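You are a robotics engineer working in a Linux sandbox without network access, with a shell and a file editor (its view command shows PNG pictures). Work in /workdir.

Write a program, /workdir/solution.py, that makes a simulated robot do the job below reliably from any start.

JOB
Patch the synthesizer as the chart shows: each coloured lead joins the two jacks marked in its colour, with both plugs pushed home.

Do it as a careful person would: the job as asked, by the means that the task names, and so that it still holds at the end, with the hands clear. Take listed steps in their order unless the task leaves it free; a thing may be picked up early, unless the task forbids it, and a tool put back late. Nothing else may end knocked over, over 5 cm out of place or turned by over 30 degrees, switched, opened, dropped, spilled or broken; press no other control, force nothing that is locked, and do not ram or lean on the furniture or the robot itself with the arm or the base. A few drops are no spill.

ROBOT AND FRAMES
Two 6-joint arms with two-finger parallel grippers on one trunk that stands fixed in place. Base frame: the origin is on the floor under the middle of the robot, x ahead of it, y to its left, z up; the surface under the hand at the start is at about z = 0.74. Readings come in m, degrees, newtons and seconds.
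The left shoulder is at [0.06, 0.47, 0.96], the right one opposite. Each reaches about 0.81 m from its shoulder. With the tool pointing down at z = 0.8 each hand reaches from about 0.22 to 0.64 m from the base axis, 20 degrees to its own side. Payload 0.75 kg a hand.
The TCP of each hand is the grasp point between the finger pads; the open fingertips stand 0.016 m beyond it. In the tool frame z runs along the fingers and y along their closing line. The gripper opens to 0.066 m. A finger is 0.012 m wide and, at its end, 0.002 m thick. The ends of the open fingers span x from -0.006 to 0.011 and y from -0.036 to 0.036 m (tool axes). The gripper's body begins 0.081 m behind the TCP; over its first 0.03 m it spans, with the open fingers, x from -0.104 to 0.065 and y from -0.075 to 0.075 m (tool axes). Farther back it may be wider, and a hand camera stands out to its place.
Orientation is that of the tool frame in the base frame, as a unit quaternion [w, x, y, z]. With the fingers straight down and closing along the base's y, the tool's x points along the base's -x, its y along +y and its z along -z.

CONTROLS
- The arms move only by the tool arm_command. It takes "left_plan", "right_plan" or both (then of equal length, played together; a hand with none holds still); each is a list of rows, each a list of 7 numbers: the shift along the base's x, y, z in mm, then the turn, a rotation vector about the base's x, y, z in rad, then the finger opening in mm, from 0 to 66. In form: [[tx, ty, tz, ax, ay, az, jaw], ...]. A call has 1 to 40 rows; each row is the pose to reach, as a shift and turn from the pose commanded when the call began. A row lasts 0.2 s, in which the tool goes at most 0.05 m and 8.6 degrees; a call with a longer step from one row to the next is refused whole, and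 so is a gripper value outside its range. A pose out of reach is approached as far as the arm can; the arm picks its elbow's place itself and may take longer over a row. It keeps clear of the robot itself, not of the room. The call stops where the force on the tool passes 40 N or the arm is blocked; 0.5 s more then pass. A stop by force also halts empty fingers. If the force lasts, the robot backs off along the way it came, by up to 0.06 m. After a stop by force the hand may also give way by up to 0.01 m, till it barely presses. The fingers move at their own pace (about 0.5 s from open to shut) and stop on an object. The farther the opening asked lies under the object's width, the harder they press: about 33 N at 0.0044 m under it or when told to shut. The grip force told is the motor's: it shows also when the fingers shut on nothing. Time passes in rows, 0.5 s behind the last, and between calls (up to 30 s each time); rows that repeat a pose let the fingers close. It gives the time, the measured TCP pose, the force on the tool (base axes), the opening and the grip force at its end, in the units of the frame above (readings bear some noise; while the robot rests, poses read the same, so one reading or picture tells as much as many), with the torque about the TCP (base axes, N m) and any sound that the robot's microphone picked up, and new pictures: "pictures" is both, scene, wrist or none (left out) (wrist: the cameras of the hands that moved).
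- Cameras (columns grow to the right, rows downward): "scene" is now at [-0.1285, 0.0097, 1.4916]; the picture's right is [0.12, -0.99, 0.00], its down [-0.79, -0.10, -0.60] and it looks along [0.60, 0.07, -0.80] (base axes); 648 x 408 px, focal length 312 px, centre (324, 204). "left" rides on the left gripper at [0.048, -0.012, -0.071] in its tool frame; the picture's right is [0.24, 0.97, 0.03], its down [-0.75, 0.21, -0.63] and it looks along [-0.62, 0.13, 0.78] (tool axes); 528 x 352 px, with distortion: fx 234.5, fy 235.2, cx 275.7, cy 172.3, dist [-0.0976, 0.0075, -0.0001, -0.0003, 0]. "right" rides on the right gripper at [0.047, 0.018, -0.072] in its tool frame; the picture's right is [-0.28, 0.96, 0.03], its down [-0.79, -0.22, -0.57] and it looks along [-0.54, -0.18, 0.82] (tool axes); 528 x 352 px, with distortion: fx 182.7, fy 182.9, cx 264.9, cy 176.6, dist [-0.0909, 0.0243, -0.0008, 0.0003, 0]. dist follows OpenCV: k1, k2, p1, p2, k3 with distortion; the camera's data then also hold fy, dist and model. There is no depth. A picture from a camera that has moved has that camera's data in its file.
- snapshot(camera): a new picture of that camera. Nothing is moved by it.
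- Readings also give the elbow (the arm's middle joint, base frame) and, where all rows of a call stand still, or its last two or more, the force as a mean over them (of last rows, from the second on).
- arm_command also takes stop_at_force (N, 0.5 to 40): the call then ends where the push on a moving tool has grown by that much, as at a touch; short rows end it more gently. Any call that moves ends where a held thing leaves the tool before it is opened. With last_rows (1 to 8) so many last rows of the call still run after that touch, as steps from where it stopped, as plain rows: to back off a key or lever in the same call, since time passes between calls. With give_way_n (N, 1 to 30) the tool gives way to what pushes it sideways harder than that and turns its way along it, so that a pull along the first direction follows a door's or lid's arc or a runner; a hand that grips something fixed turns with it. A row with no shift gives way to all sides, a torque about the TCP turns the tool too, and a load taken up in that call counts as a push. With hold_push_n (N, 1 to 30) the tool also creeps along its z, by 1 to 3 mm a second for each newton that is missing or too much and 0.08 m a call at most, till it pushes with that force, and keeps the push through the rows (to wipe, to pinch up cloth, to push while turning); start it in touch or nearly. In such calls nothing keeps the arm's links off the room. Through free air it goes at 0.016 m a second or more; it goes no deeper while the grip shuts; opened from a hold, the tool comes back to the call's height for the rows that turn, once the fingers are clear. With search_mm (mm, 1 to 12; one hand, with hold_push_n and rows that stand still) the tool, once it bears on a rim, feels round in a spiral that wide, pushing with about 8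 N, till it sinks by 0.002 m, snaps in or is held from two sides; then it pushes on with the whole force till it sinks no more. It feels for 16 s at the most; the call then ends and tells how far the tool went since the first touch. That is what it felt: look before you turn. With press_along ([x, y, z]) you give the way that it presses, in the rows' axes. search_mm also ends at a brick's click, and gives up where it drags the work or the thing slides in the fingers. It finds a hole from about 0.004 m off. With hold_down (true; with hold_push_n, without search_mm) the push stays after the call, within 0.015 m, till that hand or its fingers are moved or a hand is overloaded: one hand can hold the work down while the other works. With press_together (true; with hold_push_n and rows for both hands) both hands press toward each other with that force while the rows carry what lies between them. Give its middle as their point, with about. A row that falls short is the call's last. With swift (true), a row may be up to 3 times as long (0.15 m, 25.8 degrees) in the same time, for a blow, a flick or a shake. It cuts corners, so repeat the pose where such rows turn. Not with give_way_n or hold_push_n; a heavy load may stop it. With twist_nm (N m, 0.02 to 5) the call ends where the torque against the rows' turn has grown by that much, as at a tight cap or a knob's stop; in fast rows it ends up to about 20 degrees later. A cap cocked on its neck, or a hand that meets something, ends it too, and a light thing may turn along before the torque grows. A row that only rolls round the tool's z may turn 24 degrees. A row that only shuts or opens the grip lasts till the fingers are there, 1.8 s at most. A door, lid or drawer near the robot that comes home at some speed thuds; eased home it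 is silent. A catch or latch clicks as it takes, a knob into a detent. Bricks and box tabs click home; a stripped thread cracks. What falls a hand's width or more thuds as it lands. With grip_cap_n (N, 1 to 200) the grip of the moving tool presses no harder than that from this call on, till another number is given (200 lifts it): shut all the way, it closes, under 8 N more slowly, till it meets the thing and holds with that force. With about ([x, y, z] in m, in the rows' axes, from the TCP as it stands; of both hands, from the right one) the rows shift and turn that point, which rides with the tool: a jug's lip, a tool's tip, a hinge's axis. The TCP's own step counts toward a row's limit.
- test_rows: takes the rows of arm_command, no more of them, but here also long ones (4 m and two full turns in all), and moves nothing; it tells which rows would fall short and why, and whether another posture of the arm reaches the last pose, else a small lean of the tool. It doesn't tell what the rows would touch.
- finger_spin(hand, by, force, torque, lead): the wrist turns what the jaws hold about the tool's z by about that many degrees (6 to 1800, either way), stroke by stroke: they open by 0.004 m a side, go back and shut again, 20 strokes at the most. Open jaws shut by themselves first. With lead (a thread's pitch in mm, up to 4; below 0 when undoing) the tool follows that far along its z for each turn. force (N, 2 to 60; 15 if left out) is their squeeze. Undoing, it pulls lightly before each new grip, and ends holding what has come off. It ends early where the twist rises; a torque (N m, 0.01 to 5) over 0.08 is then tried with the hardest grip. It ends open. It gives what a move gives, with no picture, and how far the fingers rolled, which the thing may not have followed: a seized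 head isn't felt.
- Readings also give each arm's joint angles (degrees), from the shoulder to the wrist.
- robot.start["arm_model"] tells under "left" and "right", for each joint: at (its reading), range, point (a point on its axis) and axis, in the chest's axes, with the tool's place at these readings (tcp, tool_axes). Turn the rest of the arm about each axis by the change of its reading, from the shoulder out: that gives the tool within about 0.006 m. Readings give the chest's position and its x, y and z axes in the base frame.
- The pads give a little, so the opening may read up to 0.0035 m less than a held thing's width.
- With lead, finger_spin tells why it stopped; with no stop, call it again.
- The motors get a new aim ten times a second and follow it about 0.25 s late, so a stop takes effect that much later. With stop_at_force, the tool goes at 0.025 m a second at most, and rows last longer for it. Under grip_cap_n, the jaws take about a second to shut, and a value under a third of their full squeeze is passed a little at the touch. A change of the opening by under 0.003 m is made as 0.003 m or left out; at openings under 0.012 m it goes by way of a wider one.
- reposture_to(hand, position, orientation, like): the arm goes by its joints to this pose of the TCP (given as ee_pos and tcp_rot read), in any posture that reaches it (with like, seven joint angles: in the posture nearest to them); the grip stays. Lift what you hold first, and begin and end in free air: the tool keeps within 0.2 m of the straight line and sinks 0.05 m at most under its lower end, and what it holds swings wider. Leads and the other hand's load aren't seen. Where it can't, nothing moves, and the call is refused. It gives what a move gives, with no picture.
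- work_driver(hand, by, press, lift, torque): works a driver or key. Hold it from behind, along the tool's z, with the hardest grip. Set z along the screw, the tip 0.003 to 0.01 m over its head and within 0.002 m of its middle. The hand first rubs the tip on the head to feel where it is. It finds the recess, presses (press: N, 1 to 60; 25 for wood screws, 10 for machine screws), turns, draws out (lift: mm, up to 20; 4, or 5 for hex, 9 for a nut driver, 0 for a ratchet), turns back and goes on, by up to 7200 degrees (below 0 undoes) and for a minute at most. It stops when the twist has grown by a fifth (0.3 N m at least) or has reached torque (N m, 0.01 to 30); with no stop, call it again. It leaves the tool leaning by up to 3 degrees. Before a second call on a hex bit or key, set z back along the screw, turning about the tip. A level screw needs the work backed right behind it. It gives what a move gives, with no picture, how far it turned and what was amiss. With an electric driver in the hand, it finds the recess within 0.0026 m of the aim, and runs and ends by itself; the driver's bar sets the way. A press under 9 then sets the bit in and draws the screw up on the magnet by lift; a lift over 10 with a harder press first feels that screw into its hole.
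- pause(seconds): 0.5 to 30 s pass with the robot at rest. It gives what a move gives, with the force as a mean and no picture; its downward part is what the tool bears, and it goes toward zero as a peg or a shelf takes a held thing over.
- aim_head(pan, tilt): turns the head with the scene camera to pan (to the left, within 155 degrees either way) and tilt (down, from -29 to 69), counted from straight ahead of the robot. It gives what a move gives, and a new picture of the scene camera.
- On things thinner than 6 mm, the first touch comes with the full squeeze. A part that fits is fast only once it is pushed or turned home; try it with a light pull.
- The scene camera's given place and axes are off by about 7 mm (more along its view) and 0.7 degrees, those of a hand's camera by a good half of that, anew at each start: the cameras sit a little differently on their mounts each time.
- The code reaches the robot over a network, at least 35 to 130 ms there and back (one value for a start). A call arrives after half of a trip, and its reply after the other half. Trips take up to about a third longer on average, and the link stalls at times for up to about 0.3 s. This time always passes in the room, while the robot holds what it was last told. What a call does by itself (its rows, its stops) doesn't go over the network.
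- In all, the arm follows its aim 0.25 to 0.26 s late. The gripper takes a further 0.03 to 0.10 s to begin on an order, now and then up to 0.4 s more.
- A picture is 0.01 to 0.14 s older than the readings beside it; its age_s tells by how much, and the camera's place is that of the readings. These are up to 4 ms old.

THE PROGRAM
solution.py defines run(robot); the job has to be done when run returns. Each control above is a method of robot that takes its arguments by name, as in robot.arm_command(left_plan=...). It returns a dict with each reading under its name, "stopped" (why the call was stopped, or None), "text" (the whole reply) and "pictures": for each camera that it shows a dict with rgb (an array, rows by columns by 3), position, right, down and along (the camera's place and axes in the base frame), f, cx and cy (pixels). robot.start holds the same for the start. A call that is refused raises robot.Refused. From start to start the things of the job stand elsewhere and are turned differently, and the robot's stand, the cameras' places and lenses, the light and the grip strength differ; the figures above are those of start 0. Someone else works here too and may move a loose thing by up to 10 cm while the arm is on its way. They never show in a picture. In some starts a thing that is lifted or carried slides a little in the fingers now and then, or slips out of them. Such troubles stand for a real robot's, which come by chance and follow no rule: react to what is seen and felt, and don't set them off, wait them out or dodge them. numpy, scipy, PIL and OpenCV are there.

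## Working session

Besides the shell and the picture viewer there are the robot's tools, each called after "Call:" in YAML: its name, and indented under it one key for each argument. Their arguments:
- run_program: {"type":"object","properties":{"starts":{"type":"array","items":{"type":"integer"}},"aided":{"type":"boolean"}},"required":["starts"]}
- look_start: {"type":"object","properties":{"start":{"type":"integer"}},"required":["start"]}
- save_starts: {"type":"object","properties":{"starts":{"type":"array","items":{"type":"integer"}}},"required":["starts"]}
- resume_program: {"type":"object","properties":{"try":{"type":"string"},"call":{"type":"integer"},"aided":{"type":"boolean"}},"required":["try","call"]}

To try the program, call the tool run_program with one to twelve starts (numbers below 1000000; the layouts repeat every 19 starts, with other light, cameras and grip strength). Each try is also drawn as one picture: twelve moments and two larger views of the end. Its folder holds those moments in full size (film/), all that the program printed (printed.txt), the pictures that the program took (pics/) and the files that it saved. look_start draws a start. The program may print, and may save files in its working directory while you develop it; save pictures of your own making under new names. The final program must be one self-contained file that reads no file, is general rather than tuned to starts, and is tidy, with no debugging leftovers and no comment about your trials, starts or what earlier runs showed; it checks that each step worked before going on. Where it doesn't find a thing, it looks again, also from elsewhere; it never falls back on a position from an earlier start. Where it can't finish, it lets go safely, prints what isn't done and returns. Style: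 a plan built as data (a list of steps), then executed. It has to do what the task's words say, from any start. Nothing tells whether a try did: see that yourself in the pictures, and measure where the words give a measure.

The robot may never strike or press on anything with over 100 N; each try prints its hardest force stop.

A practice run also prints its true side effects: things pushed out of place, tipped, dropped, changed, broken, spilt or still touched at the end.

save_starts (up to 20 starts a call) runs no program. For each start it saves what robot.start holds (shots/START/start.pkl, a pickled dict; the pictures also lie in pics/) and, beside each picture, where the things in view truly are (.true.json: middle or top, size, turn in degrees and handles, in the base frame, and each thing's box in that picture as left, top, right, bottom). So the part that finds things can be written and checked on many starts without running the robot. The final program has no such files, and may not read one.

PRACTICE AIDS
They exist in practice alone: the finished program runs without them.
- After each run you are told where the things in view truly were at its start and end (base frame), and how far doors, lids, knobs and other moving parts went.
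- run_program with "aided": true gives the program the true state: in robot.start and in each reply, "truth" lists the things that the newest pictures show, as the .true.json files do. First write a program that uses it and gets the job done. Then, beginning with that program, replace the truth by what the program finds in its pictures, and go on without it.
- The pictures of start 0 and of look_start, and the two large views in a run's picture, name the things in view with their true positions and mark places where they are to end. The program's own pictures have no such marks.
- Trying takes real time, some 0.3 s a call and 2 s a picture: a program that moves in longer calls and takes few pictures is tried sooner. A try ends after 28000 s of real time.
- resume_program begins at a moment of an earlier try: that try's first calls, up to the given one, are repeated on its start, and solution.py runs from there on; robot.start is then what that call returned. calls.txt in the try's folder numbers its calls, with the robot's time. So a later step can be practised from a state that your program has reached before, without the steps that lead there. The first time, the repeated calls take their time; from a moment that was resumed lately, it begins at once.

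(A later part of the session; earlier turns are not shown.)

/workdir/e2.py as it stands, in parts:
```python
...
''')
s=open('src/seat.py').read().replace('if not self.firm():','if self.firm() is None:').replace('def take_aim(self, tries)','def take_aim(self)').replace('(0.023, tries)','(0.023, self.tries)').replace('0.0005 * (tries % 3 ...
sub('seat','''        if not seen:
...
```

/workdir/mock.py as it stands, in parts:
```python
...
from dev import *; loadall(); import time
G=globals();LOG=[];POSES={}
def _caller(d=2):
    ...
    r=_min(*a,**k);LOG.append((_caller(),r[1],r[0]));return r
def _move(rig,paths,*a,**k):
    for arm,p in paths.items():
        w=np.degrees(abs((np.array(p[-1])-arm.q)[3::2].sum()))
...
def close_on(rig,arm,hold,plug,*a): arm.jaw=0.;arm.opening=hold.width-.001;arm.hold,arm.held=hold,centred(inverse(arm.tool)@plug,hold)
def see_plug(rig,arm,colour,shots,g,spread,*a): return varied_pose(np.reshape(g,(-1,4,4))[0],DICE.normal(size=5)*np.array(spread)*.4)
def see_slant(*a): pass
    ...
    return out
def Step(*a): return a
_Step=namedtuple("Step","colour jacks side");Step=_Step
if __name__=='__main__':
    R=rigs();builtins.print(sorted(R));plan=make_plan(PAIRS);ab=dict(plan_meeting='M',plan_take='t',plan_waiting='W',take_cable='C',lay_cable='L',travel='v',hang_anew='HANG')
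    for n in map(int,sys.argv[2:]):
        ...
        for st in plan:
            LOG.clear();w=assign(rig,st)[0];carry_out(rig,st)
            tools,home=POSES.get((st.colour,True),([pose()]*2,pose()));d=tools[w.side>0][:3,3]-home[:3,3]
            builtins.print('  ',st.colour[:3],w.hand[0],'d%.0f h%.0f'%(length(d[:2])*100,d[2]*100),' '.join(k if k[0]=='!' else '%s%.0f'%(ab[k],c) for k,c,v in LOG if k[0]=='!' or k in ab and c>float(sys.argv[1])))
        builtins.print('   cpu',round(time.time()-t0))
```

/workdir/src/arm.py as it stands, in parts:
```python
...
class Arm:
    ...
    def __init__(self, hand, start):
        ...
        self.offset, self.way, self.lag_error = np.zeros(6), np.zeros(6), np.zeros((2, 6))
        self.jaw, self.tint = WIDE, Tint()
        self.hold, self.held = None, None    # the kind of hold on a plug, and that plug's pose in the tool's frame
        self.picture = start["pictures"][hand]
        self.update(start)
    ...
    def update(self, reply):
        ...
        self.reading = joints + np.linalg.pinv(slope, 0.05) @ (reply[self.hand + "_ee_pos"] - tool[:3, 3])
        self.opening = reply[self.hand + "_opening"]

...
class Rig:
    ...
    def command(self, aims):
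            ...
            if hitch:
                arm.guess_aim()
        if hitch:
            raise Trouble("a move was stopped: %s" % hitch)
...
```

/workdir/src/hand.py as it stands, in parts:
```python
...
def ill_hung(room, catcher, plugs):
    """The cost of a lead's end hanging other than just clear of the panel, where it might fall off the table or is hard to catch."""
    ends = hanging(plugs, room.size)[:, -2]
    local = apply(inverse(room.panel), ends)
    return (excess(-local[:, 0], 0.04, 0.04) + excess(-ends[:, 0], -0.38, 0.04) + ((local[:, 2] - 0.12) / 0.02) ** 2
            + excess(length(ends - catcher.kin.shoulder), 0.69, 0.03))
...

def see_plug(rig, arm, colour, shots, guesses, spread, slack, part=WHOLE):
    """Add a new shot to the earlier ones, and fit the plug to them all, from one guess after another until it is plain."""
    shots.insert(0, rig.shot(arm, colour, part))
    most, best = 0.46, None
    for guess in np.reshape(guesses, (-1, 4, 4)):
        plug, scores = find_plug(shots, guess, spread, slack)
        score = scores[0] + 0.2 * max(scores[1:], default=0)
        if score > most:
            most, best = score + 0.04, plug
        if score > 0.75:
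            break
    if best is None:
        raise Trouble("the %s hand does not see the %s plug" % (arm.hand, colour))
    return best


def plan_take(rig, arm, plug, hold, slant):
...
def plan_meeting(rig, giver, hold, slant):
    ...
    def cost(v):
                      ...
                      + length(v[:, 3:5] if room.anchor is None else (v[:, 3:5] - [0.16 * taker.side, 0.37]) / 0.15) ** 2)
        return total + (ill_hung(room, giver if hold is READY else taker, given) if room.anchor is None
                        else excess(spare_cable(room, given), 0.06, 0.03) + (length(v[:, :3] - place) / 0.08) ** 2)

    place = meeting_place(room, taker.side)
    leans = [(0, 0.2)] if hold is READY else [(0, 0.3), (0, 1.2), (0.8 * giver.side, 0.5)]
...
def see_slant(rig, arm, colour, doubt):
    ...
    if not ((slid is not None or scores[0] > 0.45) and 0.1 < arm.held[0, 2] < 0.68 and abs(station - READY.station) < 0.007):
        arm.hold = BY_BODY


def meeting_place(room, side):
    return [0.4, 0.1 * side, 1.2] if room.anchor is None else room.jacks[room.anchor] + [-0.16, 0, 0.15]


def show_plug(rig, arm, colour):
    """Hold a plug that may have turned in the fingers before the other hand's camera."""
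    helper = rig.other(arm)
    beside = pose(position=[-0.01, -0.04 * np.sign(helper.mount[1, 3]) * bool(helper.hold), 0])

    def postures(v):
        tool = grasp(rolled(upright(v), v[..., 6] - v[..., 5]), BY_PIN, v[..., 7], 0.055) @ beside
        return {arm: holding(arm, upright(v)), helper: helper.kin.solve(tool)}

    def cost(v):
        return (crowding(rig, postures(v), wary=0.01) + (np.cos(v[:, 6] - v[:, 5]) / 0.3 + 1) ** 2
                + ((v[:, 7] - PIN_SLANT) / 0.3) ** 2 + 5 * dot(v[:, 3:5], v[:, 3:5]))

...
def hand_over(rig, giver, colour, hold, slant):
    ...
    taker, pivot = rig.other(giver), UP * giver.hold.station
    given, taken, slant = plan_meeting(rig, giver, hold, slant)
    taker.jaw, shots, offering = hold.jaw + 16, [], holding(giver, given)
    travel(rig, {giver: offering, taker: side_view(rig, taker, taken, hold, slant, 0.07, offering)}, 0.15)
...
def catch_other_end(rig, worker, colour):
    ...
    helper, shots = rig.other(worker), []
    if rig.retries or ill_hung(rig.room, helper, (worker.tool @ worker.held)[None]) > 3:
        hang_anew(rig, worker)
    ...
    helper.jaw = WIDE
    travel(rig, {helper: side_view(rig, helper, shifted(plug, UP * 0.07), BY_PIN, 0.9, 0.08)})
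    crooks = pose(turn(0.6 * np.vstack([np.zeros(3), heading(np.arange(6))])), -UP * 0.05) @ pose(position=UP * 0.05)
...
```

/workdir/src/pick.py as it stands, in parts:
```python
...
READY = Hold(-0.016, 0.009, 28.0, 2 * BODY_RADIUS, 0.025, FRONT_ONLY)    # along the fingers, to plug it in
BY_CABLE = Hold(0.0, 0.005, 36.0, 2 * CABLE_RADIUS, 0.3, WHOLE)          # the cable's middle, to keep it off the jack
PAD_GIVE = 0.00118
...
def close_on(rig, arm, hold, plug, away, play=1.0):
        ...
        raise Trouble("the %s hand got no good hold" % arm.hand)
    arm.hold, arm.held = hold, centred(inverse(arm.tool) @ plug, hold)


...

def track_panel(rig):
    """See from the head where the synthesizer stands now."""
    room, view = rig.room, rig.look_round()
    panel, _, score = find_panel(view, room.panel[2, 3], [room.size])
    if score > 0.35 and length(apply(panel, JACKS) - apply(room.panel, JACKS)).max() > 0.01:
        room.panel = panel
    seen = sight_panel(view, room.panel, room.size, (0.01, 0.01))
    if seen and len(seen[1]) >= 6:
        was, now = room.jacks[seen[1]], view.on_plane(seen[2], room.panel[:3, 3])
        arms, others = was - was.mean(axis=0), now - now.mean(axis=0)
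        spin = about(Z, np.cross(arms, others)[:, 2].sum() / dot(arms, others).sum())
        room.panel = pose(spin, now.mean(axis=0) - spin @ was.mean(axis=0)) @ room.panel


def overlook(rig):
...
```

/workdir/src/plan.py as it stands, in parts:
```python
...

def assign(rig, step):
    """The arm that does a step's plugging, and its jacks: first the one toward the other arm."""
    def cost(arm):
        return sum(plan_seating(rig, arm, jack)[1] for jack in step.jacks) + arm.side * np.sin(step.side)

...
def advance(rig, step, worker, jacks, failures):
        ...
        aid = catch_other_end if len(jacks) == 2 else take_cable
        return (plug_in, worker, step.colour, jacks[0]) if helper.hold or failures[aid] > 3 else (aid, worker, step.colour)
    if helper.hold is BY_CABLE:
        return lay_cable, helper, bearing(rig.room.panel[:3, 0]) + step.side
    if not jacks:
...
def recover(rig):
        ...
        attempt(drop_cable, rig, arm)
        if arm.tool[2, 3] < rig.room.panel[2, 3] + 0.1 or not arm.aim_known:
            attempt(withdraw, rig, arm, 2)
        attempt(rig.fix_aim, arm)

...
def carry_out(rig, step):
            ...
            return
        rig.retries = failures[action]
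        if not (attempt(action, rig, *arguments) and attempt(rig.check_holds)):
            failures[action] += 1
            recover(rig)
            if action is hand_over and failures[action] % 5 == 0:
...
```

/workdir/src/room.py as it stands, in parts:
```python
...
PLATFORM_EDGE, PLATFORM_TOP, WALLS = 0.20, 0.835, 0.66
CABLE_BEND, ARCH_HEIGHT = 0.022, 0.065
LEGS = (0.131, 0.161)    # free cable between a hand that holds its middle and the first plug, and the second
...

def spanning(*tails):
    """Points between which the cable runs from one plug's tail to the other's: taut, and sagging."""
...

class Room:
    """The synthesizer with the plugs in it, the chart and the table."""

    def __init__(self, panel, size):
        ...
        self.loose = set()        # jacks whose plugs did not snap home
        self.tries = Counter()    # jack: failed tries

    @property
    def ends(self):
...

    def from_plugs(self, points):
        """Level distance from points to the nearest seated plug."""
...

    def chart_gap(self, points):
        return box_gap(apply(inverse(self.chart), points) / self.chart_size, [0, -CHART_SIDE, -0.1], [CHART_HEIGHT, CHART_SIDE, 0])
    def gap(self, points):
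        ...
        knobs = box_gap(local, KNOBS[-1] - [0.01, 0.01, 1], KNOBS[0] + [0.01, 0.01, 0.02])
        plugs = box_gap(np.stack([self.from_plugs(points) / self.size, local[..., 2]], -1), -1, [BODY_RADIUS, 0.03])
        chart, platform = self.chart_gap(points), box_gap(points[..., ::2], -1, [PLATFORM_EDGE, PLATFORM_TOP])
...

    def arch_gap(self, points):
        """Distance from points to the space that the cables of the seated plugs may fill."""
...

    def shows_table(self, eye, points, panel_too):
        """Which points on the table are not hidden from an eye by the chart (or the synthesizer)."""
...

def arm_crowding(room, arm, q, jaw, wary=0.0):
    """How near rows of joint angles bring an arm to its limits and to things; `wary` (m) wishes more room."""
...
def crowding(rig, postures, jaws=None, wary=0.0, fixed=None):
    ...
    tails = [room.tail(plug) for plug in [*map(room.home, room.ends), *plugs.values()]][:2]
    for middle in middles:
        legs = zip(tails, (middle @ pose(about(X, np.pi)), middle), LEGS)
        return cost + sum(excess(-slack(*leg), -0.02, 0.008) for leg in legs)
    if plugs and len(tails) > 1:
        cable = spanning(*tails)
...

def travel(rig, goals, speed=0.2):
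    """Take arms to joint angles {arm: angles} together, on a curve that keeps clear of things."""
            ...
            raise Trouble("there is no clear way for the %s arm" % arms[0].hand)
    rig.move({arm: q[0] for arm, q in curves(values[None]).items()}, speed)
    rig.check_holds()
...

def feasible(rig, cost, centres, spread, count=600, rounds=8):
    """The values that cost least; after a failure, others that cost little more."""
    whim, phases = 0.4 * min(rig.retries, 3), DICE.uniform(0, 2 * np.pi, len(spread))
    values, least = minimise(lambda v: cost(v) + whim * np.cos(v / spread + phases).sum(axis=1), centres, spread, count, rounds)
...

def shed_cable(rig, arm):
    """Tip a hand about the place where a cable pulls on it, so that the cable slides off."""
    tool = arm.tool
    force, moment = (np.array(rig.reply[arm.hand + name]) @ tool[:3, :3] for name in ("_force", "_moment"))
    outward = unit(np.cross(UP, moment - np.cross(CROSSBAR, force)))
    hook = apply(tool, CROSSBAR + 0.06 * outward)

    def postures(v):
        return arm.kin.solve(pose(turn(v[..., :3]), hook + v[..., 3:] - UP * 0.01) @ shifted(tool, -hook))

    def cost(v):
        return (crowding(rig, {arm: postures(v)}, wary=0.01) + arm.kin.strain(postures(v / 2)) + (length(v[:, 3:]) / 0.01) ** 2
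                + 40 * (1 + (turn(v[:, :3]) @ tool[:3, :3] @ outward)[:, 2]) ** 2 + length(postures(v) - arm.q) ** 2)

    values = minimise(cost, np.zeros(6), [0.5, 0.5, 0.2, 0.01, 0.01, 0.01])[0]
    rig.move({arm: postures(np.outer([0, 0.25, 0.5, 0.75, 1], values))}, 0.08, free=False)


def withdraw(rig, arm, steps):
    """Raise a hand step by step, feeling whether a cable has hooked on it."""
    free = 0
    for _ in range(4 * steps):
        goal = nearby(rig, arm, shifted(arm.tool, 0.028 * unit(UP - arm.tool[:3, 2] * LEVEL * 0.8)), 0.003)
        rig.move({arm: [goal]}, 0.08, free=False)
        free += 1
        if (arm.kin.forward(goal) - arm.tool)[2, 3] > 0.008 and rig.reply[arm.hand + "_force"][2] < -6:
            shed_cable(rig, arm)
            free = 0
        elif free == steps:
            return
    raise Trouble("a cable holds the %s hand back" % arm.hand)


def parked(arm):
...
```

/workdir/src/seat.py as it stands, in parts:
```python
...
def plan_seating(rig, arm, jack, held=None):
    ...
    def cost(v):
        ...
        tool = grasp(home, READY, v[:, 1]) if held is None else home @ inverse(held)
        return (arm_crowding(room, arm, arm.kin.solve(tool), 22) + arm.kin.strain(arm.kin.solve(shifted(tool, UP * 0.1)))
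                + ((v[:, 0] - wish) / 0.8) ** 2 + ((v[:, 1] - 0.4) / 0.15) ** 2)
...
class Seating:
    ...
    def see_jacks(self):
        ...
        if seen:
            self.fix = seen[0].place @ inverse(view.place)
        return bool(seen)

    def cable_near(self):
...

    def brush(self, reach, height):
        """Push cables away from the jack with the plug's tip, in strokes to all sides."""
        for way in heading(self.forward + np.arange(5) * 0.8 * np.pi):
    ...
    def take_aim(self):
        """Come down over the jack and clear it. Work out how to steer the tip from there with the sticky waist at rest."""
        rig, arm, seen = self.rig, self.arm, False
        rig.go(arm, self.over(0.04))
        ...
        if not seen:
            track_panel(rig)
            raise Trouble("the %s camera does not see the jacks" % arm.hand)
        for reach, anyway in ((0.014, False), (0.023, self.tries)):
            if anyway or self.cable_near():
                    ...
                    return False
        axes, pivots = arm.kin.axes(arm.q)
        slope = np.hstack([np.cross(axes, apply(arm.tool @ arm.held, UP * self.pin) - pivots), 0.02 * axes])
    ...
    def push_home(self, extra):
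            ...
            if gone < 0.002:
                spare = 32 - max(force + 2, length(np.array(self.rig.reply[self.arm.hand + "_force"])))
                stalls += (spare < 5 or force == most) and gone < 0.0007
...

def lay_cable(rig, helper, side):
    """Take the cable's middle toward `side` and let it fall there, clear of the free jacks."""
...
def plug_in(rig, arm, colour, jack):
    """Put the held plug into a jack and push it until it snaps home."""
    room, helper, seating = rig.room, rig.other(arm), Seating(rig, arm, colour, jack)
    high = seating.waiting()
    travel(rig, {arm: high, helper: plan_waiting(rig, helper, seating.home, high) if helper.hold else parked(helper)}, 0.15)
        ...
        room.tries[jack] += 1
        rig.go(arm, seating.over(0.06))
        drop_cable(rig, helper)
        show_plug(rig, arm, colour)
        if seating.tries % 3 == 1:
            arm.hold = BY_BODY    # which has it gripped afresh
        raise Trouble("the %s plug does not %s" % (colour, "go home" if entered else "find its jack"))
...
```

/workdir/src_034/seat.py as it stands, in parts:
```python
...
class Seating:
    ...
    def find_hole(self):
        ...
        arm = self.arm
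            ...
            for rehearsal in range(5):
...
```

```bash
cd /workdir && cp -r src src_038 && cat ed.py && cat > e3.py <<'E'
from ed import *
# ---- room: loops
sub('room','CABLE_BEND, ARCH_HEIGHT = 0.022, 0.065','CABLE_BEND, LOOP_HEIGHT = 0.022, 0.1')
sub('room','''class Room:
''','''def from_nearest(points, places):
    """Level distance from points to the nearest of some places."""
    if not len(places):
        return np.ones(points.shape[:-1])
    places, points = np.array(places)[:, :2], points[..., :2]
    return np.sqrt(np.abs(dot(points, points) + (dot(places, places) - 2 * points @ places.T).min(axis=-1)))


class Room:
''')
sub('room','''        self.tries = Counter()    # jack: failed tries
''','''        self.tries = Counter()    # jack: failed tries
        self.loops = []           # places in the panel's frame over which cables were laid
''')
s=open('src/room.py').read()
a=s.index('    def from_plugs');b=s.index('    def chart_gap');s=s[:a]+s[b:]
s=s.replace('''        plugs = box_gap(np.stack([self.from_plugs(points) / self.size, local[..., 2]], -1), -1, [BODY_RADIUS, 0.03])''',
'''        plugs = box_gap(np.stack([from_nearest(local, JACKS[list(self.seated)]), local[..., 2]], -1), -1, [BODY_RADIUS, 0.03])''')
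a=s.index('    def arch_gap');b=s.index('    def shows_table')
s=s[:a]+'''    def loop_gap(self, points):
        """Distance from points to the space that the cables of the seated plugs may fill; a hand in it may get hooked."""
        local = apply(inverse(self.panel), points)
        return np.maximum(from_nearest(local, [*JACKS[list(self.seated)] * self.size, *self.loops]) - 0.045, local[..., 2] - LOOP_HEIGHT)

'''+s[b:]
s=s.replace('arch_gap','loop_gap')
open('src/room.py','w').write(s)
func('room','arm_crowding','''def arm_crowding(room, arm, q, jaw, wary=0.0, wading=0.014):
    """How near rows of joint angles bring an arm to its limits and to things. `wary` (m) wishes more room;
    `wading` (m) is how deep it may go into the loops at little cost."""
    points, radii, wished = arm_balls(arm, q, jaw, wary)
    gaps = np.minimum(room.gap(points), points[..., 2] - room.table) - radii
    bulk = radii > (0.015 if jaw > 30 else 0.019)
    return (arm.kin.strain(q) + nearness((gaps / (wished + wary)).min(axis=1)) + excess(-gaps.min(axis=1), 0.005, 0.002)
            + excess((radii[bulk] - room.loop_gap(points[:, bulk])).max(axis=1), -wary / 2, wading))
''')
sub('room','''def travel(rig, goals, speed=0.2):''','''def follow(rig, paths, speed):
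    """Move along paths. A hand that sets out from among the loops stops on its way, to feel whether one has hooked on it."""
    stops = set()
    for arm, path in paths.items():
        points, radii, _ = arm_balls(arm, np.vstack([arm.q, path]), arm.jaw, False)
        points, radii = points[:, radii > 0.019], radii[radii > 0.019]
        gaps = rig.room.loop_gap(points[0]) - radii
        gone = length(points[1:] - points[0])[:, gaps.argmin()] * (gaps.min() < 0.03)
        stops |= {np.argmax(gone > way) + 1 for way in (0.06, 0.12, 0.18) if gone.max() > way + 0.03} | {len(path)}
    for first, last in zip([0] + sorted(stops), sorted(stops)):
        rig.move({arm: path[first:last] for arm, path in paths.items()}, speed)
        rig.check_holds()
        for arm, path in paths.items():
            if length((arm.kin.forward(path[last - 1]) - arm.tool)[:3, 3]) > 0.016:
                arm.aim_known = False
                raise Trouble("something holds the %s arm back" % arm.hand)


def travel(rig, goals, speed=0.2):''')
s=open('src/room.py').read()
a=s.index('    rig.move({arm: q[0] for arm, q in curves');b=s.index('\n\ndef feasible')
s=s[:a]+'    follow(rig, {arm: q[0] for arm, q in curves(values[None]).items()}, speed)\n'+s[b:]
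open('src/room.py','w').write(s)

# ---- holds
sub('pick','''BY_CABLE = Hold(''','''ASKEW = READY._replace(freedom=0.45)                                     # the same, but to be gripped afresh
BY_CABLE = Hold(''')
sub('pick','''    arm.hold, arm.held = hold, centred(inverse(arm.tool) @ plug, hold)
''','''    arm.hold = hold
    arm.held = arm.gripped = centred(inverse(arm.tool) @ plug, hold)
''')
sub('arm','''        self.picture = start["pictures"][hand]''','''        self.gripped = None                  # that pose as the fingers shut
        self.picture = start["pictures"][hand]''')
sub('hand','''        arm.hold = BY_BODY
''','''        arm.hold = ASKEW
''')
sub('seat','''            arm.hold = BY_BODY    # which has it gripped afresh''','''            arm.hold = ASKEW''')
func('hand','see_plug','''def see_plug(rig, arm, colour, shots, guesses, spread, slack, part=WHOLE):
    """Add a new shot to the earlier ones, and fit the plug to them all, from one guess after another until it is plain."""
    shots.insert(0, rig.shot(arm, colour, part))
    guesses, most, best = np.reshape(guesses, (-1, 4, 4)), 0.44 - 0.05 * min(rig.retries, 3), None
    for guess in guesses:
        plug, scores = find_plug(shots, guess, spread, slack)
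        oddness = 0.15 * length(guess[:3, 2] - guesses[0, :3, 2]) + excess(length(apply(inverse(guess), plug[:3, 3]) / spread[2:]), 1.5, 4.5)
        score = scores[0] + 0.2 * max(scores[1:], default=0) - oddness * (len(guesses) > 1)
        if score > most:
            most, best = score + 0.02, plug
        if score > 0.7:
            break
    if best is None:
        raise Trouble("the %s hand does not see the %s plug" % (arm.hand, colour))
    return best
''')
sub('hand','''    given, taken, slant = plan_meeting(rig, giver, hold, slant)
''','''    if rig.retries % 3 == 2:
        giver.held = giver.gripped    # it may wrongly have been seen as turned
    given, taken, slant = plan_meeting(rig, giver, hold, slant)
''')
sub('hand','((local[:, 2] - 0.12) / 0.02) ** 2','((local[:, 2] - 0.17) / 0.02) ** 2')
sub('hand','other than just clear of the panel','other than just clear of the loops')
sub('hand','[0.4, 0.1 * side, 1.2] if room.anchor is None else room.jacks[room.anchor] + [-0.16, 0, 0.15]','[0.4, 0.1 * side, 1.23] if room.anchor is None else room.jacks[room.anchor] + [-0.14, 0, 0.18]')
sub('hand','side_view(rig, helper, shifted(plug, UP * 0.07), BY_PIN, 0.9, 0.08)','side_view(rig, helper, shifted(plug, UP * 0.035), BY_PIN, 1.1, 0.08)')

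# ---- laying
func('seat','lay_cable','''def lay_cable(rig, helper, later):
    """Draw the lead's loop out flat toward the front and let it go there, clear of the jacks that are needed later."""
    room, worker = rig.room, rig.other(helper)
    tails = [room.tail(room.home(jack)) for jack in room.ends]
    centre = room.jacks[room.ends].mean(axis=0)

    def cost(v):
        middles, q = upright(v), holding(helper, upright(v))
        local = apply(inverse(room.panel), v[:, :3])
        return (crowding(rig, {helper: q}, {helper: BY_CABLE.jaw}, fixed=parked(worker)) + 0.3 * length(q - helper.q) ** 2
                + excess(-room.gap(v[:, :3]), -0.04, 0.01) + ((local[:, 2] - 0.05) / 0.02) ** 2 + (middles[:, 2, 2] / 0.6) ** 2
                + sum(excess(spare, 0.02, 0.03) for spare in leg_slacks(tails, middles)) + 6 * cover(room.ends, local / room.size, later)
                + excess(unit(v[:, :3] - centre) @ room.panel[:3, 0], -0.5, 0.4))

    values = feasible(rig, cost, [[*centre + [-0.09, 0.04 * helper.side, 0.07], 0.9 * helper.side * np.sin(a), 0.9 * np.cos(a), -helper.side * a]
                                  for a in (0.6, 1.3)], [0.03, 0.05, 0.02, 0.3, 0.3, 0.4], 500, 10)
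    travel(rig, {helper: holding(helper, upright(values)), worker: parked(worker)})
    room.loops.extend(apply(inverse(room.panel), [(centre + values[:3]) / 2, values[:3]]))
    drop_cable(rig, helper)
''')
sub('seat','''def lay_cable(''','''def cover(ends, middles, jacks):
    """How much a lead's loop lies over some jacks, for each of these places of its middle in the panel's frame."""
    legs = np.hstack([np.linspace(JACKS[end], middles * LEVEL, 16, axis=1) for end in ends])
    return np.exp(-length(legs[:, :, None] - JACKS[list(jacks)]).min(axis=1) / 0.015).sum(axis=1)


def lay_cable(''')
sub('room','''def spanning(*tails):''','''def leg_slacks(tails, middle):
    """The same for the stretches from the plugs' tails to the cable's middle."""
    return [slack(*leg) for leg in zip(tails, (middle @ pose(about(X, np.pi)), middle), LEGS)]


def spanning(*tails):''')
sub('room','''    for middle in middles:
        legs = zip(tails, (middle @ pose(about(X, np.pi)), middle), LEGS)
        return cost + sum(excess(-slack(*leg), -0.02, 0.008) for leg in legs)
''','''    if middles:
        return cost + sum(excess(-spare, -0.02, 0.008) for spare in leg_slacks(tails, middles[0]))
''')
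s=open('src/plan.py').read()
a=s.index('Step = ');b=s.index('def assign')
s=s[:a]+'''Step = namedtuple("Step", "colour jacks later")    # join these jacks with this lead, and keep it off the later ones


def make_plan(pairs):
    """The steps, from right to left: the left arm plugs in wherever it reaches, and its camera then stays out of the loops."""
    order = sorted(pairs, key=lambda colour: (JACKS[list(pairs[colour])] @ [0.5, 1, 0]).sum())
    return [Step(colour, pairs[colour], [jack for other in order[i + 1:] for jack in pairs[other]]) for i, colour in enumerate(order)]


'''+s[b:]
s=s.replace(''' + arm.side * np.sin(step.side)''',''' - 0.5 * arm.side''').replace('bearing(rig.room.panel[:3, 0]) + step.side','step.later')
open('src/plan.py','w').write(s)
sub('seat','arm_crowding(room, arm, arm.kin.solve(tool), 22)','arm_crowding(room, arm, arm.kin.solve(tool), 22, wading=0.05)')
E
python e3.py && cat > /tmp/p.py <<'E'
s=open('/workdir/mock.py').read()
s=s.replace('''def _move(rig,paths,*a,**k):
''','''LOW={}
def _act():
    f=sys._getframe();o='?'
    while f.f_back:
        if f.f_code.co_name in ACT: o=ACT[f.f_code.co_name]
        f=f.f_back
    return o
ACT=dict(hand_over='H',catch_other_end='C',plug_in='I',take_cable='T',lay_cable='L')
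def _move(rig,paths,*a,**k):
    for arm,p in paths.items():
        P,R,_=arm_balls(arm,np.array(p),arm.jaw,False);P,R=P[:,R>.019],R[R>.019];room=rig.room;loc=apply(inverse(room.panel),P)
        old=[JACKS[j]*room.size for j,c in room.seated.items() if c!=room.lead]+room.loops
        h=np.where(from_nearest(loc,old)-R<.035,loc[...,2]-R,9).min();key=_act()+'12'[len(room.ends)>0]+'hw'[arm is WK[0]]
        LOW[key]=min(LOW.get(key,9),h)
''')
s=s.replace("G=globals();","WK=[0];G=globals();").replace('''def Step(*a): return a
_Step=namedtuple("Step","colour jacks side");Step=_Step
''','')
s=s.replace("LOG.clear();w=assign(rig,st)[0];","LOG.clear();LOW.clear();w=WK[0]=assign(rig,st)[0];")
s=s.replace("""'d%.0f h%.0f'%(length(d[:2])*100,d[2]*100),""","""' '.join('%s=%.0f'%(k,h*100) for k,h in LOW.items() if h<.1 and k not in('I1w','I2w','L2w')),'| lay',*['%.0f@%.0f h%.0f z%.1f'%(length((v[:3]-rig.room.jacks[list(st.jacks)].mean(0))[:2])*100,np.degrees(bearing(v[:3]-rig.room.jacks[list(st.jacks)].mean(0))-bearing(rig.room.panel[:3,0]))%360,(v[2]-rig.room.panel[2,3])*100,-upright(v)[2,2]) for k,c,v in LOG if k=='lay_cable'],'|',""")
s=s.replace("builtins.print(sorted(R));","")
open('/workdir/mock.py','w').write(s)
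E
python /tmp/p.py; (python mock.py 7 2 14 > /tmp/m1 & python mock.py 7 4 0 > /tmp/m2; wait; cat /tmp/m1 /tmp/m2)
```

```text
def sub(p,a,b):
    p='/workdir/'+(p if '/' in p else 'src/'+p)+'.py';s=open(p).read();assert s.count(a)==1,(p,a,s.count(a));open(p,'w').write(s.replace(a,b))
def func(p,name,new):
    "replace a top-level def/class or a method by new text"
    import re
    p='/workdir/'+(p if '/' in p else 'src/'+p)+'.py';s=open(p).read()
    m=list(re.finditer(r'^( *)(def|class) '+name+r'\b',s,re.M));assert len(m)==1,(name,len(m));m=m[0]
    e=re.compile(r'\n+(?=\n {0,%d}\S)'%len(m.group(1))).search(s,m.end())
    end=e.start() if e else len(s.rstrip('\n'))
    open(p,'w').write(s[:m.start()]+new.strip('\n')+s[end:] if new else s[:m.start()].rstrip('\n')+s[end:])
layout 2 [0.44 0.14 0.81] 4
   whi l  | lay 7@260 h5 z0.3 | 
   pin l L2h=10 | lay 8@261 h5 z0.3 | 
   pur l L2h=10 | lay 8@262 h6 z0.2 | 
   tea l  | lay 10@200 h5 z0.3 | 
   blu l  | lay 9@258 h7 z0.6 | 
   gre l L2h=10 | lay 8@248 h7 z0.4 | 
   ora l I2h=10 L2h=6 | lay 7@218 h7 z0.9 | L8
   yel l L2h=9 | lay 9@203 h7 z0.8 | 
   red l T2h=9 I2h=9 L2h=6 | lay 10@217 h7 z0.9 | C20 W14 L9 v9
   cpu 43
layout 14 [0.48 0.02 0.81] -4
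   whi r  | lay 9@196 h5 z0.2 | 
   pin r  | lay 9@198 h5 z0.0 | 
   pur r L2h=10 | lay 9@220 h6 z0.5 | 
   tea l  | lay 10@210 h5 z0.3 | 
   blu l C1h=8 | lay 9@245 h6 z0.3 | M8
   gre l C1h=10 | lay 9@249 h7 z0.2 | 
   ora l C1h=10 L2h=10 | lay 8@214 h7 z0.2 | 
   yel l C1h=10 L2h=10 | lay 10@201 h6 z0.5 | M8
   red l L2h=10 | lay 9@222 h6 z0.5 | M7
   cpu 39
layout 4 [0.47 0.02 0.8 ] -4
   whi r  | lay 8@195 h6 z0.2 | 
   pin r C1h=10 | lay 9@206 h6 z0.1 | 
   pur r L2h=10 | lay 9@221 h7 z0.4 | 
   tea l C1h=8 | lay 10@202 h5 z0.3 | 
   blu l  | lay 9@230 h6 z0.2 | 
   gre l  | lay 8@244 h6 z0.2 | 
   ora l  | lay 8@213 h7 z0.2 | 
   yel l L2h=10 | lay 10@182 h6 z0.6 | 
   red l L2h=10 | lay 9@217 h7 z0.4 | 
   cpu 46
layout 0 [0.51 0.09 0.8 ] -4
   whi r  | lay 9@203 h6 z0.3 | 
   pin l  | lay 7@260 h5 z0.6 | 
   pur l C1h=9 L2h=10 | lay 9@259 h6 z0.4 | 
   tea l C1h=10 I1h=10 | lay 10@204 h5 z0.2 | M7
   blu l  | lay 9@247 h6 z0.4 | M8 HANG7
   gre l C1h=9 I1h=9 L2h=10 | lay 9@251 h7 z0.2 | HANG7 t17
   ora l I2h=10 L2h=8 | lay 8@214 h8 z0.4 | M7
   yel l L2h=9 | lay 9@211 h7 z0.6 | M8 HANG8
   red l C1h=9 I2h=9 L2h=7 | lay 10@215 h8 z0.8 | M8 HANG8 W9 L8 v7
   cpu 41
```

```bash
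cd /workdir && cat > tp.py <<'E'
from dev import *; loadall()
import time
for run in sys.argv[1:]:
    shot,V,F,rig=views(run);room=rig.room;P0=room.panel.copy();out=[]
    for n in V:
        if V[n]['cam']!='scene': continue
        v=shot(n,colour='red').view;p,_,sc=find_panel(v,P0[2,3],[room.size])
        seen=sight_panel(v,P0,room.size,(.01,.01))
        out.append('%d%s:%.2f/%.0f/%d'%(n,V[n]['who'][1],sc,length(apply(p,JACKS)-apply(P0,JACKS)).max()*1e3,len(seen[1]) if seen else 0))
    print(run,' '.join(out))
E
python tp.py 38_59 38_64 & python tp.py 38_66 38_71 38_74; wait
```

```text
38_59 76r:0.84/1/24 184l:0.81/1/23 216r:0.76/1/21 297l:0.72/1/20 328r:0.73/1/19 413l:0.69/1/18 443r:0.72/1/17 554l:0.43/1/5 583r:0.71/1/15 717l:0.63/1/14 748r:0.71/1/13 851l:0.48/1/8 883r:0.69/1/11 976l:0.60/1/10 1006r:0.65/1/9 1105l:0.47/1/6 1171r:0.59/1/9 1257r:0.41/7/4 1267r:0.47/1/7 1277r:0.44/1/6 1342r:0.59/1/7 1361a:0.55/1/6 1363n:0.61/1/7 1488l:0.45/1/4 1527l:0.50/3/5
38_64 76r:0.83/3/24 174l:0.41/2/10 201r:0.79/3/20 284l:0.77/3/19 311r:0.76/3/19 395l:0.61/3/16 424r:0.74/3/17 515l:0.48/4/6 542r:0.74/3/15 676l:0.61/3/14 707r:0.73/3/11 802l:0.54/3/9 830r:0.71/3/11 924l:0.62/3/10 965r:0.68/3/10 1058l:0.59/3/8 1119r:0.66/3/7
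38_66 76r:0.88/3/24 166l:0.74/2/21 194r:0.83/3/21 275l:0.80/3/20 303r:0.80/3/18 386l:0.63/3/15 412r:0.79/3/17 508l:0.64/3/12 539r:0.79/3/13 683l:0.65/3/13 716r:0.79/3/13 812l:0.66/3/11 844r:0.76/3/11 938l:0.66/3/10 998r:0.73/3/8 1093l:0.62/3/6 1122r:0.71/3/6 1195r:0.72/3/5 1211a:0.70/3/4 1213n:0.72/3/5 1284l:0.64/3/4 1315r:0.72/3/4
38_71 76r:0.83/2/24 159l:0.56/5/3 189r:0.76/2/21 249r:0.27/267/2 259r:0.24/428/2 269r:0.27/200/2 295r:0.25/278/2 305r:0.27/60/1 315r:0.27/88/2 325r:0.29/57/2 335r:0.28/60/1 345r:0.26/358/2 355r:0.26/358/1 372r:0.29/64/1 382r:0.28/61/1
38_74 76r:0.86/3/24 159l:0.58/4/5 190r:0.81/3/21 274l:0.79/3/20 304r:0.80/3/17 387l:0.75/3/17 417r:0.77/3/16 503l:0.58/3/11 530r:0.79/3/15 661l:0.71/3/13 689r:0.77/2/12 823l:0.57/3/6 849r:0.72/3/11 924r:0.59/52/0 1005l:0.66/155/1 1013r:0.56/158/1 1025l:0.39/153/0 1051r:0.67/159/1 1077r:0.67/159/1 1220l:0.47/157/1 1250r:0.65/159/1 1321r:0.64/159/1 1340a:0.54/159/1 1342n:0.64/159/1
```

```bash
cd /workdir && grep -c SHED runs/03[678]*/out.txt | grep -v ":0"; W=120 ./sg.sh 38_64 1200 1215 "opt travel\|fit see_own"; python sm.py 38 70 | grep SHED | cut -c1-400;  python sm.py 38 74 | grep SHED | cut -c1-600;  python sm.py 38 72 | grep SHED | cut -c1-600
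```

```text
runs/036_start30/out.txt:1
runs/036_start32/out.txt:1
runs/036_start34/out.txt:1
runs/038_start61/out.txt:1
runs/038_start64/out.txt:9
runs/038_start70/out.txt:3
runs/038_start71/out.txt:6
runs/038_start72/out.txt:23
runs/038_start74/out.txt:24
== 38_64
1200 mv plug_in l 461 175 909 e 0.2 -0.8 -1.0 F 1 -0 1 o 12.9
1200 SHOW_PLUG left red
1200 opt show_plug 0.0 0.32 0.19 1.19 -0.00 -0.00 -1.07 0.81 1.25
Trouble: a move was stopped: stopped in row 10 (right hand): the arm was blocked; the commanded pose is now the measured
1201 RECOVER
1202 mv withdraw l 385 166 1149 e 0.5 1.4 4.1 F -2 1 1 o 12.9
1203 mv withdraw l 382 173 1179 e 1.4 0.8 2.6 F -4 3 -0 o 12.9
1205 mv withdraw r 308 115 1010 e 1.6 5.7 -26.0 F 9 34 -13 o 5.3
1205 SHED_CABLE right
1205 opt shed_cable 1.7 0.65 0.60 -0.37 0.00 0.00 0.00
1206 mv shed_cable r 333 121 1021 e -0.7 5.7 -22.6 F 7 26 -12 o 5.3
1207 mv withdraw r 324 115 1019 e 0.2 6.2 -25.5 F 10 34 -12 o 5.3
1207 SHED_CABLE right
1207 opt shed_cable 1.7 0.50 0.53 -0.43 0.00 0.00 -0.00
1208 mv shed_cable r 347 111 1022 e -14.4 6.1 -17.8 F 1 11 -13 o 5.6
1209 mv withdraw r 332 106 1017 e -5.0 6.3 -27.7 F 6 22 -14 o 5.3
1209 SHED_CABLE right
1209 opt shed_cable 2.7 0.54 0.65 -0.07 -0.00 -0.00 0.00
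1210 mv shed_cable r 322 124 1027 e 3.3 2.2 -39.4 F 12 28 -18 o 5.3
1211 mv withdraw r 321 111 1020 e 2.2 1.7 -30.7 F 10 18 -15 o 5.3
1211 SHED_CABLE right
1211 opt shed_cable 1.5 -0.11 -0.87 0.38 0.00 0.00 0.00
1212 mv shed_cable r 310 138 1078 e 0.3 2.3 15.1 F 3 10 -1 o 5.3
1213 mv withdraw r 302 127 1114 e -0.6 2.7 12.2 F 2 6 -3 o 5.3
1214 mv withdraw r 292 116 1147 e -0.7 2.4 10.3 F 0 1 -4 o 5.3
1215 PLUG_IN left red 2
1215 opt plan_waiting -0.2 0.34 0.07 0.95 0.10 0.56 0.14
  green: P682 H698 H708 C720 Il736bb.. H796 T808 <something holds right arm back> SHED812 SHED814 SHED816 T820 Il827.. L851 
  green: P687 H703 H713 C725 Il741b.. H785 T797 <something holds right arm back> SHED800 <a move was stopped: stopped in row 23 (right hand): force on> T802 <something holds right arm back> SHED804 SHED806 SHED808 SHED810 SHED812 T816 Il823.. L843 
  orange: P847 H871 H881 C893 Il909 <a move was stopped: stopped in row 13 (right hand): force on> <a move was stopped: stopped in row 4 (right hand): force on > Il916 <left camera does not see jacks> Il926.. H950 <something holds right arm back> SHED952 SHED954 SHED956 SHED958 SHED960 SHED962 SHED964 SHED966 <a cable holds right hand back> H968 <something holds right arm back> SHED970 SHED972 SHED974 SHED976 SHED978 SHED980 SHED982 SHED984 <a cable holds right hand back> H986 T998 Il1005 <left camera does not see jacks> T1018 Il1025.. L1045 
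  red: P1248 H1264 C1276 Il1292.. <NOT a trouble: forced drop> U1321 S1342 C1345 HANG1345 <right hand does not see red plug> C1352 HANG1352 <a move was stopped: stopped in row 6 (right hand): force on > <a move was stopped: stopped in row 4 (right hand): force on > C1358 HANG1358 <a move was stopped: stopped in row 4 (right hand): force on > SHED1363 <a move was stopped: stopped in row 16 (right hand): force on> C1365 HANG1365 <a move was stopped: stopped in row 5 (right hand): force on > <a move was stopped: stopped in row 4 (right hand): force on > Il1371 <a move was stopped: stopped in row 
  orange: P850 H874 H886 C898 <right hand got no good hold> C918 HANG918 <something holds right arm back> SHED925 SHED927 C931 HANG931 <right hand does not see orange plug> C936 HANG936 Il953 <left camera does not see jacks> Il963.. H993 T1005 Il1012.. L1036 
  yellow: P1040 H1056 H1066 C1078 Il1094 <a move was stopped: stopped in row 8 (right hand): force on > SHED1099 SHED1101 <a move was stopped: stopped in row 16 (right hand): arm was > Il1103 <something holds right arm back> SHED1105 SHED1107 SHED1109 SHED1111 SHED1113 SHED1115 SHED1117 SHED1119 <a cable holds right hand back> Il1121 <something holds right arm back> SHED1123 SHED1125 SHED1127 SHED1129 SHED1131 SHED1133 SHED1135 SHED1137 <a move was stopped: stopped in row 15 (right hand): force on> Il1139 <left camera does not see jacks> Il1149 <something holds right arm back> SHED1151 <a move
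```

```bash
cd /workdir && cat > e4.py <<'E'
from ed import *
func('room','shed_cable','''def shed_cable(rig, arm):
    """Tip the side of a hand at which a cable pulls toward that pull, so that the cable slides off. Gives the way of the pull."""
    tool = arm.tool
    force, moment = (np.array(rig.reply[arm.hand + name]) @ tool[:3, :3] for name in ("_force", "_moment"))
    outward, pull = unit(np.cross(UP, moment - np.cross(CROSSBAR, force))), unit(arm.force - 5 * UP)
    hook, wish = apply(tool, CROSSBAR + 0.06 * outward), unit(pull + 0.3 * DICE.normal(size=3))

    def postures(v):
        return arm.kin.solve(pose(turn(v[..., :3]), hook + v[..., 3:] + pull * 0.015) @ shifted(tool, -hook))

    def cost(v):
        return (crowding(rig, {arm: postures(v)}, wary=0.01) + arm.kin.strain(postures(v / 2)) + (length(v[:, 3:]) / 0.01) ** 2
                + 40 * (1 - turn(v[:, :3]) @ tool[:3, :3] @ outward @ wish) ** 2 + length(postures(v) - arm.q) ** 2)

    values = minimise(cost, np.zeros(6), [0.5, 0.5, 0.5, 0.01, 0.01, 0.01])[0]
    rig.move({arm: postures(np.outer([0, 0.25, 0.5, 0.75, 1], values))}, 0.08, free=False)
    return pull
''')
func('room','withdraw','''def withdraw(rig, arm, steps):
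    """Raise a hand step by step as far as its lead allows, feeling whether a cable has hooked on it."""
    way, free = unit(5 * UP - arm.force if arm.stuck else UP - arm.tool[:3, 2] * LEVEL * 0.6), 0
    for _ in range(steps + 8):
        goal = nearby(rig, arm, shifted(arm.tool, 0.028 * way), 0.003)
        if (arm.hold or arm.stuck) and crowding(rig, {arm: goal}) > crowding(rig, {arm: arm.q}) + 3:
            return
        rig.move({arm: [goal]}, 0.08, free=False)
        free += 1
        if dot((arm.kin.forward(goal) - arm.tool)[:3, 3], way) > 0.008 and dot(arm.force, way) < -6:
            way, free, arm.stuck = -shed_cable(rig, arm), 0, True
        elif free == steps:
            return
    raise Trouble("a cable holds the %s hand back" % arm.hand)
''')
sub('room','''            if length((arm.kin.forward(path[last - 1]) - arm.tool)[:3, 3]) > 0.016:
                arm.aim_known = False
''','''            arm.stuck = length((arm.kin.forward(path[last - 1]) - arm.tool)[:3, 3]) > 0.016
            if arm.stuck:
''')
sub('arm','''        self.jaw, self.tint = WIDE, Tint()''','''        self.jaw, self.tint, self.stuck = WIDE, Tint(), False''')
sub('arm','''        self.opening = reply[self.hand + "_opening"]''','''        self.opening, self.force = reply[self.hand + "_opening"], np.array(reply[self.hand + "_force"])''')
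sub('arm','''                arm.guess_aim()
        if hitch:''','''                arm.stuck = arm.hand in hitch
                arm.guess_aim()
        if hitch:''')
sub('seat','length(np.array(self.rig.reply[self.arm.hand + "_force"]))','length(self.arm.force)')
sub('plan','''        if arm.tool[2, 3] < rig.room.panel[2, 3] + 0.1 or not arm.aim_known:
            attempt(withdraw, rig, arm, 2)
''','''        if arm.tool[2, 3] < rig.room.panel[2, 3] + 0.12 or arm.stuck:
            attempt(withdraw, rig, arm, 2)
        arm.aim_known, arm.stuck = arm.aim_known and not arm.stuck, False
''')
func('pick','track_panel','''def track_panel(rig):
    """See from the head whether the synthesizer has moved, and where to."""
    room, view = rig.room, rig.look_round()
    panel, _, score = find_panel(view, room.panel[2, 3], [room.size])
    if score > 0.35 and length(apply(panel, JACKS) - apply(room.panel, JACKS)).max() > 0.01:
        room.panel = panel
    seen = sight_panel(view, room.panel, room.size, (0.01, 0.01))
    if seen and len(seen[1]) >= 4:
        was, now = room.jacks[seen[1]], view.on_plane(seen[2], room.panel[:3, 3])
        arms, others = was - was.mean(axis=0), now - now.mean(axis=0)
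        spin = about(Z, np.cross(arms, others)[:, 2].sum() / (dot(arms, others).sum() + 0.005))
        if np.median(length(now - was)) > 0.0015:
            room.panel = pose(spin, now.mean(axis=0) - spin @ was.mean(axis=0)) @ room.panel
''')
sub('seat','''            self.fix = seen[0].place @ inverse(view.place)
        return bool(seen)
''','''            self.fix = seen[0].place @ inverse(view.place)
''')
sub('seat','''    def brush(self, reach, height):
        """Push cables away from the jack with the plug's tip, in strokes to all sides."""''','''    def stir(self):
        """Come down in circles, to part the cables that pass over the jack; the plug's body would take them down with it."""
        circles = zip(np.linspace(0.04, 0.008, 36), heading(self.forward + np.arange(36) * np.pi / 6) * 0.013)
        self.rig.go(self.arm, *[self.over(*place) for place in circles], self.over(0.012), speed=0.04, free=False)
        self.rig.go(self.arm, self.over(0.008))

    def brush(self, reach, height):
        """Push cables that lie on the panel away from the jack with the plug's tip, in strokes to all sides."""''')
s=open('src/seat.py').read()
a=s.index('        rig, arm, seen = self.rig');b=s.index('        axes, pivots = arm.kin.axes(arm.q)')
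s=s[:a]+'''        arm = self.arm
        self.rig.go(arm, self.over(0.04))
        held = self.firm()
        if held is None:
            return False
        arm.held = held
        self.see_jacks()
        self.stir()
        self.see_jacks()
        for reach, anyway in ((0.014, False), (0.023, self.tries)):
            if anyway or self.cable_near():
                self.brush(reach, 0.0015 + 0.0005 * (self.tries % 3))
                self.see_jacks()
        if self.firm() is None:
            return False
'''+s[b:]
open('src/seat.py','w').write(s)
sub('seat','''    room, helper, seating = rig.room, rig.other(arm), Seating(rig, arm, colour, jack)
''','''    track_panel(rig)
    room, helper, seating = rig.room, rig.other(arm), Seating(rig, arm, colour, jack)
''')
sub('seat','''        rig.go(arm, seating.over(0.06))
        drop_cable(rig, helper)
''','''        rig.go(arm, seating.over(0.04))
        drop_cable(rig, helper)
        withdraw(rig, arm, 3)
''')
# placement
sub('hand','((local[:, 2] - 0.17) / 0.02) ** 2','((local[:, 2] - 0.17) / 0.025) ** 2')
sub('hand','(worker.tool @ worker.held)[None]) > 3','(worker.tool @ worker.held)[None]) > 6')
sub('hand','''        return total + (ill_hung(room, giver if hold is READY else taker, given) if room.anchor is None
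                        else excess(spare_cable(room, given), 0.06, 0.03) + (length(v[:, :3] - place) / 0.08) ** 2)
''','''        return total + ill_placed(room, giver if hold is READY else taker, given)
''')
func('hand','meeting_place','')
sub('hand','''def see_plug(''','''def meeting_place(room, side):
    return [0.4, 0.1 * side, 1.23] if room.anchor is None else room.jacks[room.anchor] + [-0.14, 0, 0.18]


def ill_placed(room, catcher, plugs):
    """The cost of places for the hands to meet at a plug."""
    if room.anchor is None:
        return ill_hung(room, catcher, plugs)
    return excess(spare_cable(room, plugs), 0.06, 0.03) + (length(plugs[:, :3, 3] - meeting_place(room, 0)) / 0.08) ** 2


def see_plug(''')
sub('hand','''+ ((v[:, 7] - PIN_SLANT) / 0.3) ** 2 + 5 * dot(v[:, 3:5], v[:, 3:5]))''','''+ ((v[:, 7] - PIN_SLANT) / 0.3) ** 2 + 5 * dot(v[:, 3:5], v[:, 3:5]) + 0.5 * ill_placed(rig.room, helper, upright(v)))''')
# plan
func('plan','make_plan','''def make_plan(pairs):
    """The steps, from right to left and from front to back. The left arm plugs in wherever it reaches, so the loops,
    which the right hand lays toward itself, stay behind the work."""
    def rank(colour):
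        jacks = JACKS[list(pairs[colour])]
        return round(jacks.sum(axis=0) @ [1.2, 1, 0], 3), jacks[:, 1].min()

    order = sorted(pairs, key=rank)
    return [Step(colour, pairs[colour], [jack for other in order[i + 1:] for jack in pairs[other]]) for i, colour in enumerate(order)]
''')
sub('plan','failures[aid] > 3','failures[aid] > 4')
sub('plan','''        rig.retries = failures[action]
        if not (''','''        rig.retries = failures[action]
        if action is unplug:
            failures[unplug], failures[catch_other_end] = failures[unplug] + 1, 1
        if not (''')
E
python e4.py; sed -n '/^def see_slant/,/^def show_plug/p' src/hand.py | tail -6; W=130 ./sg.sh 38_68 1205 1222 "opt travel"
```

```text
    station = apply(inverse(arm.held), UP * READY.depth)[2]
    if not ((slid is not None or scores[0] > 0.45) and 0.1 < arm.held[0, 2] < 0.68 and abs(station - READY.station) < 0.007):
        arm.hold = ASKEW


def show_plug(rig, arm, colour):
== 38_68
1205 rings track_panel 6
1205 opt view_spot 0.4 0.08 -0.08 0.51 0.11
1206 mv travel r 245 -133 849 e -0.4 -0.8 -1.1 F 2 0 3 o 66.1
1207 opt view_spot 0.1 0.18 0.30 1.22 0.11
1208 mv travel r 286 -144 849 e -0.5 -0.5 0.2 F -5 -4 1 o 66.1
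1209 fit fit 0.73 0.70 d 0.3 -1.7 0.1 tilt 0.2 -4.8
1209 fit fit 0.80 0.76 d 1.0 -2.3 -2.3 tilt 0.3 -4.9
1209 fit fit 0.91 0.80 d 0.1 1.1 -5.4 tilt -0.2 -0.1
1209 fit fit 0.73 0.74 d 1.2 0.7 -3.8 tilt 0.7 1.3
1209 fit fit 0.42 0.47 d -0.7 -2.0 0.2 tilt -0.1 -6.6
1209 loose [('215 -120 745', (1.02)), ('249 -109 743', (0.88))]
1209 opt plan_picks 68.9 1.98 0.34 -0.25 0.00 0.00
1209 opt plan_picks 107.0 1.91 0.41 -0.11 -0.00 0.00
1209 opt plan_picks 110.4 2.01 0.37 -0.05 0.00 0.00
1209 opt plan_picks 19.4 1.31 0.38 -0.21 -0.00 0.00
1209 opt plan_picks 20.2 1.28 0.33 0.00 -0.00 0.00
1209 opt plan_picks 58.3 1.90 0.14 0.13 0.00 0.00
1209 opt plan_picks 57.5 2.09 0.25 -0.00 0.00 0.00
1209 opt plan_picks 80.1 2.05 0.12 0.03 0.00 0.00
1209 opt plan_picks 5.4 1.07 0.10 0.19 -0.00 0.00
1209 opt plan_picks 9.3 1.19 0.19 0.01 -0.00 0.00
1209 chosen 5.4 right 249 -109 743 entry 0 16.0
1210 mv travel r 252 -95 796 e -0.1 -1.1 -1.1 F 0 1 3 o 44.1
1211 mv pick_up r 253 -93 788 e 2.2 1.3 5.7 F 0 -3 12 o 43.0
1212 fit pick_up 0.90 d 0.2 0.1 -0.4 tilt -1.3 -0.3
Trouble: a move was stopped: stopped in row 4 (right hand): the force on the tool passed its limit at 40 N (the readings are from 
1213 RECOVER
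1214 mv withdraw r 262 -98 820 e 3.1 4.3 5.6 F 4 5 -4 o 43.7
1215 mv withdraw r 271 -103 852 e 2.6 4.0 6.2 F -1 1 -5 o 43.7
1216 PICK_UP red left
1217 mv travel l 369 419 1122 e -1.2 -0.6 1.8 F 2 1 -1 o 23.4 r 369 -420 1121 e -0.7 0.3 1.1 F 0 2 -4 o 44.1
1218 rings track_panel 8
1218 opt view_spot 0.0 0.14 -0.08 0.32 0.10
1219 mv travel r 245 -139 841 e -1.4 -1.1 -1.3 F 1 0 2 o 66.1
1220 opt view_spot -0.0 0.13 0.26 1.45 0.11
1221 mv travel r 280 -138 845 e -1.2 -0.6 -0.8 F -4 -6 2 o 66.1
1222 fit fit 0.84 0.76 d -0.0 -0.4 -0.2 tilt -0.7 1.9
1222 fit fit 0.72 0.70 d 1.3 -1.4 -0.8 tilt 0.8 -6.1
1222 fit fit 0.81 0.77 d 0.6 0.8 -1.1 tilt -0.4 2.1
1222 fit fit 0.72 0.74 d 0.9 -0.7 -4.0 tilt 0.6 -6.6
1222 fit fit 0.45 0.44 d -0.2 -1.4 1.7 tilt 0.0 -3.2
1222 loose [('215 -120 745', (0.98)), ('250 -109 743', (0.83))]
1222 opt plan_picks 65.8 1.99 0.34 -0.24 0.00 0.00
1222 opt plan_picks 102.4 1.87 0.43 -0.04 0.00 0.00
1222 opt plan_picks 103.6 2.03 0.37 -0.07 0.00 0.00
1222 opt plan_picks 18.7 1.30 0.37 -0.20 -0.00 0.00
1222 opt plan_picks 19.7 1.28 0.33 0.01 -0.00 0.00
1222 opt plan_picks 45.4 1.95 0.19 0.17 0.00 0.00
1222 opt plan_picks 55.3 1.98 0.17 0.03 0.00 0.00
1222 opt plan_picks 76.2 2.09 0.14 0.03 0.00 0.00
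1222 opt plan_picks 4.5 0.97 0.03 0.23 -0.00 0.00
1222 opt plan_picks 8.5 1.19 0.20 0.00 -0.00 0.00
1222 chosen 4.5 right 250 -109 743 entry 0 16.0
```

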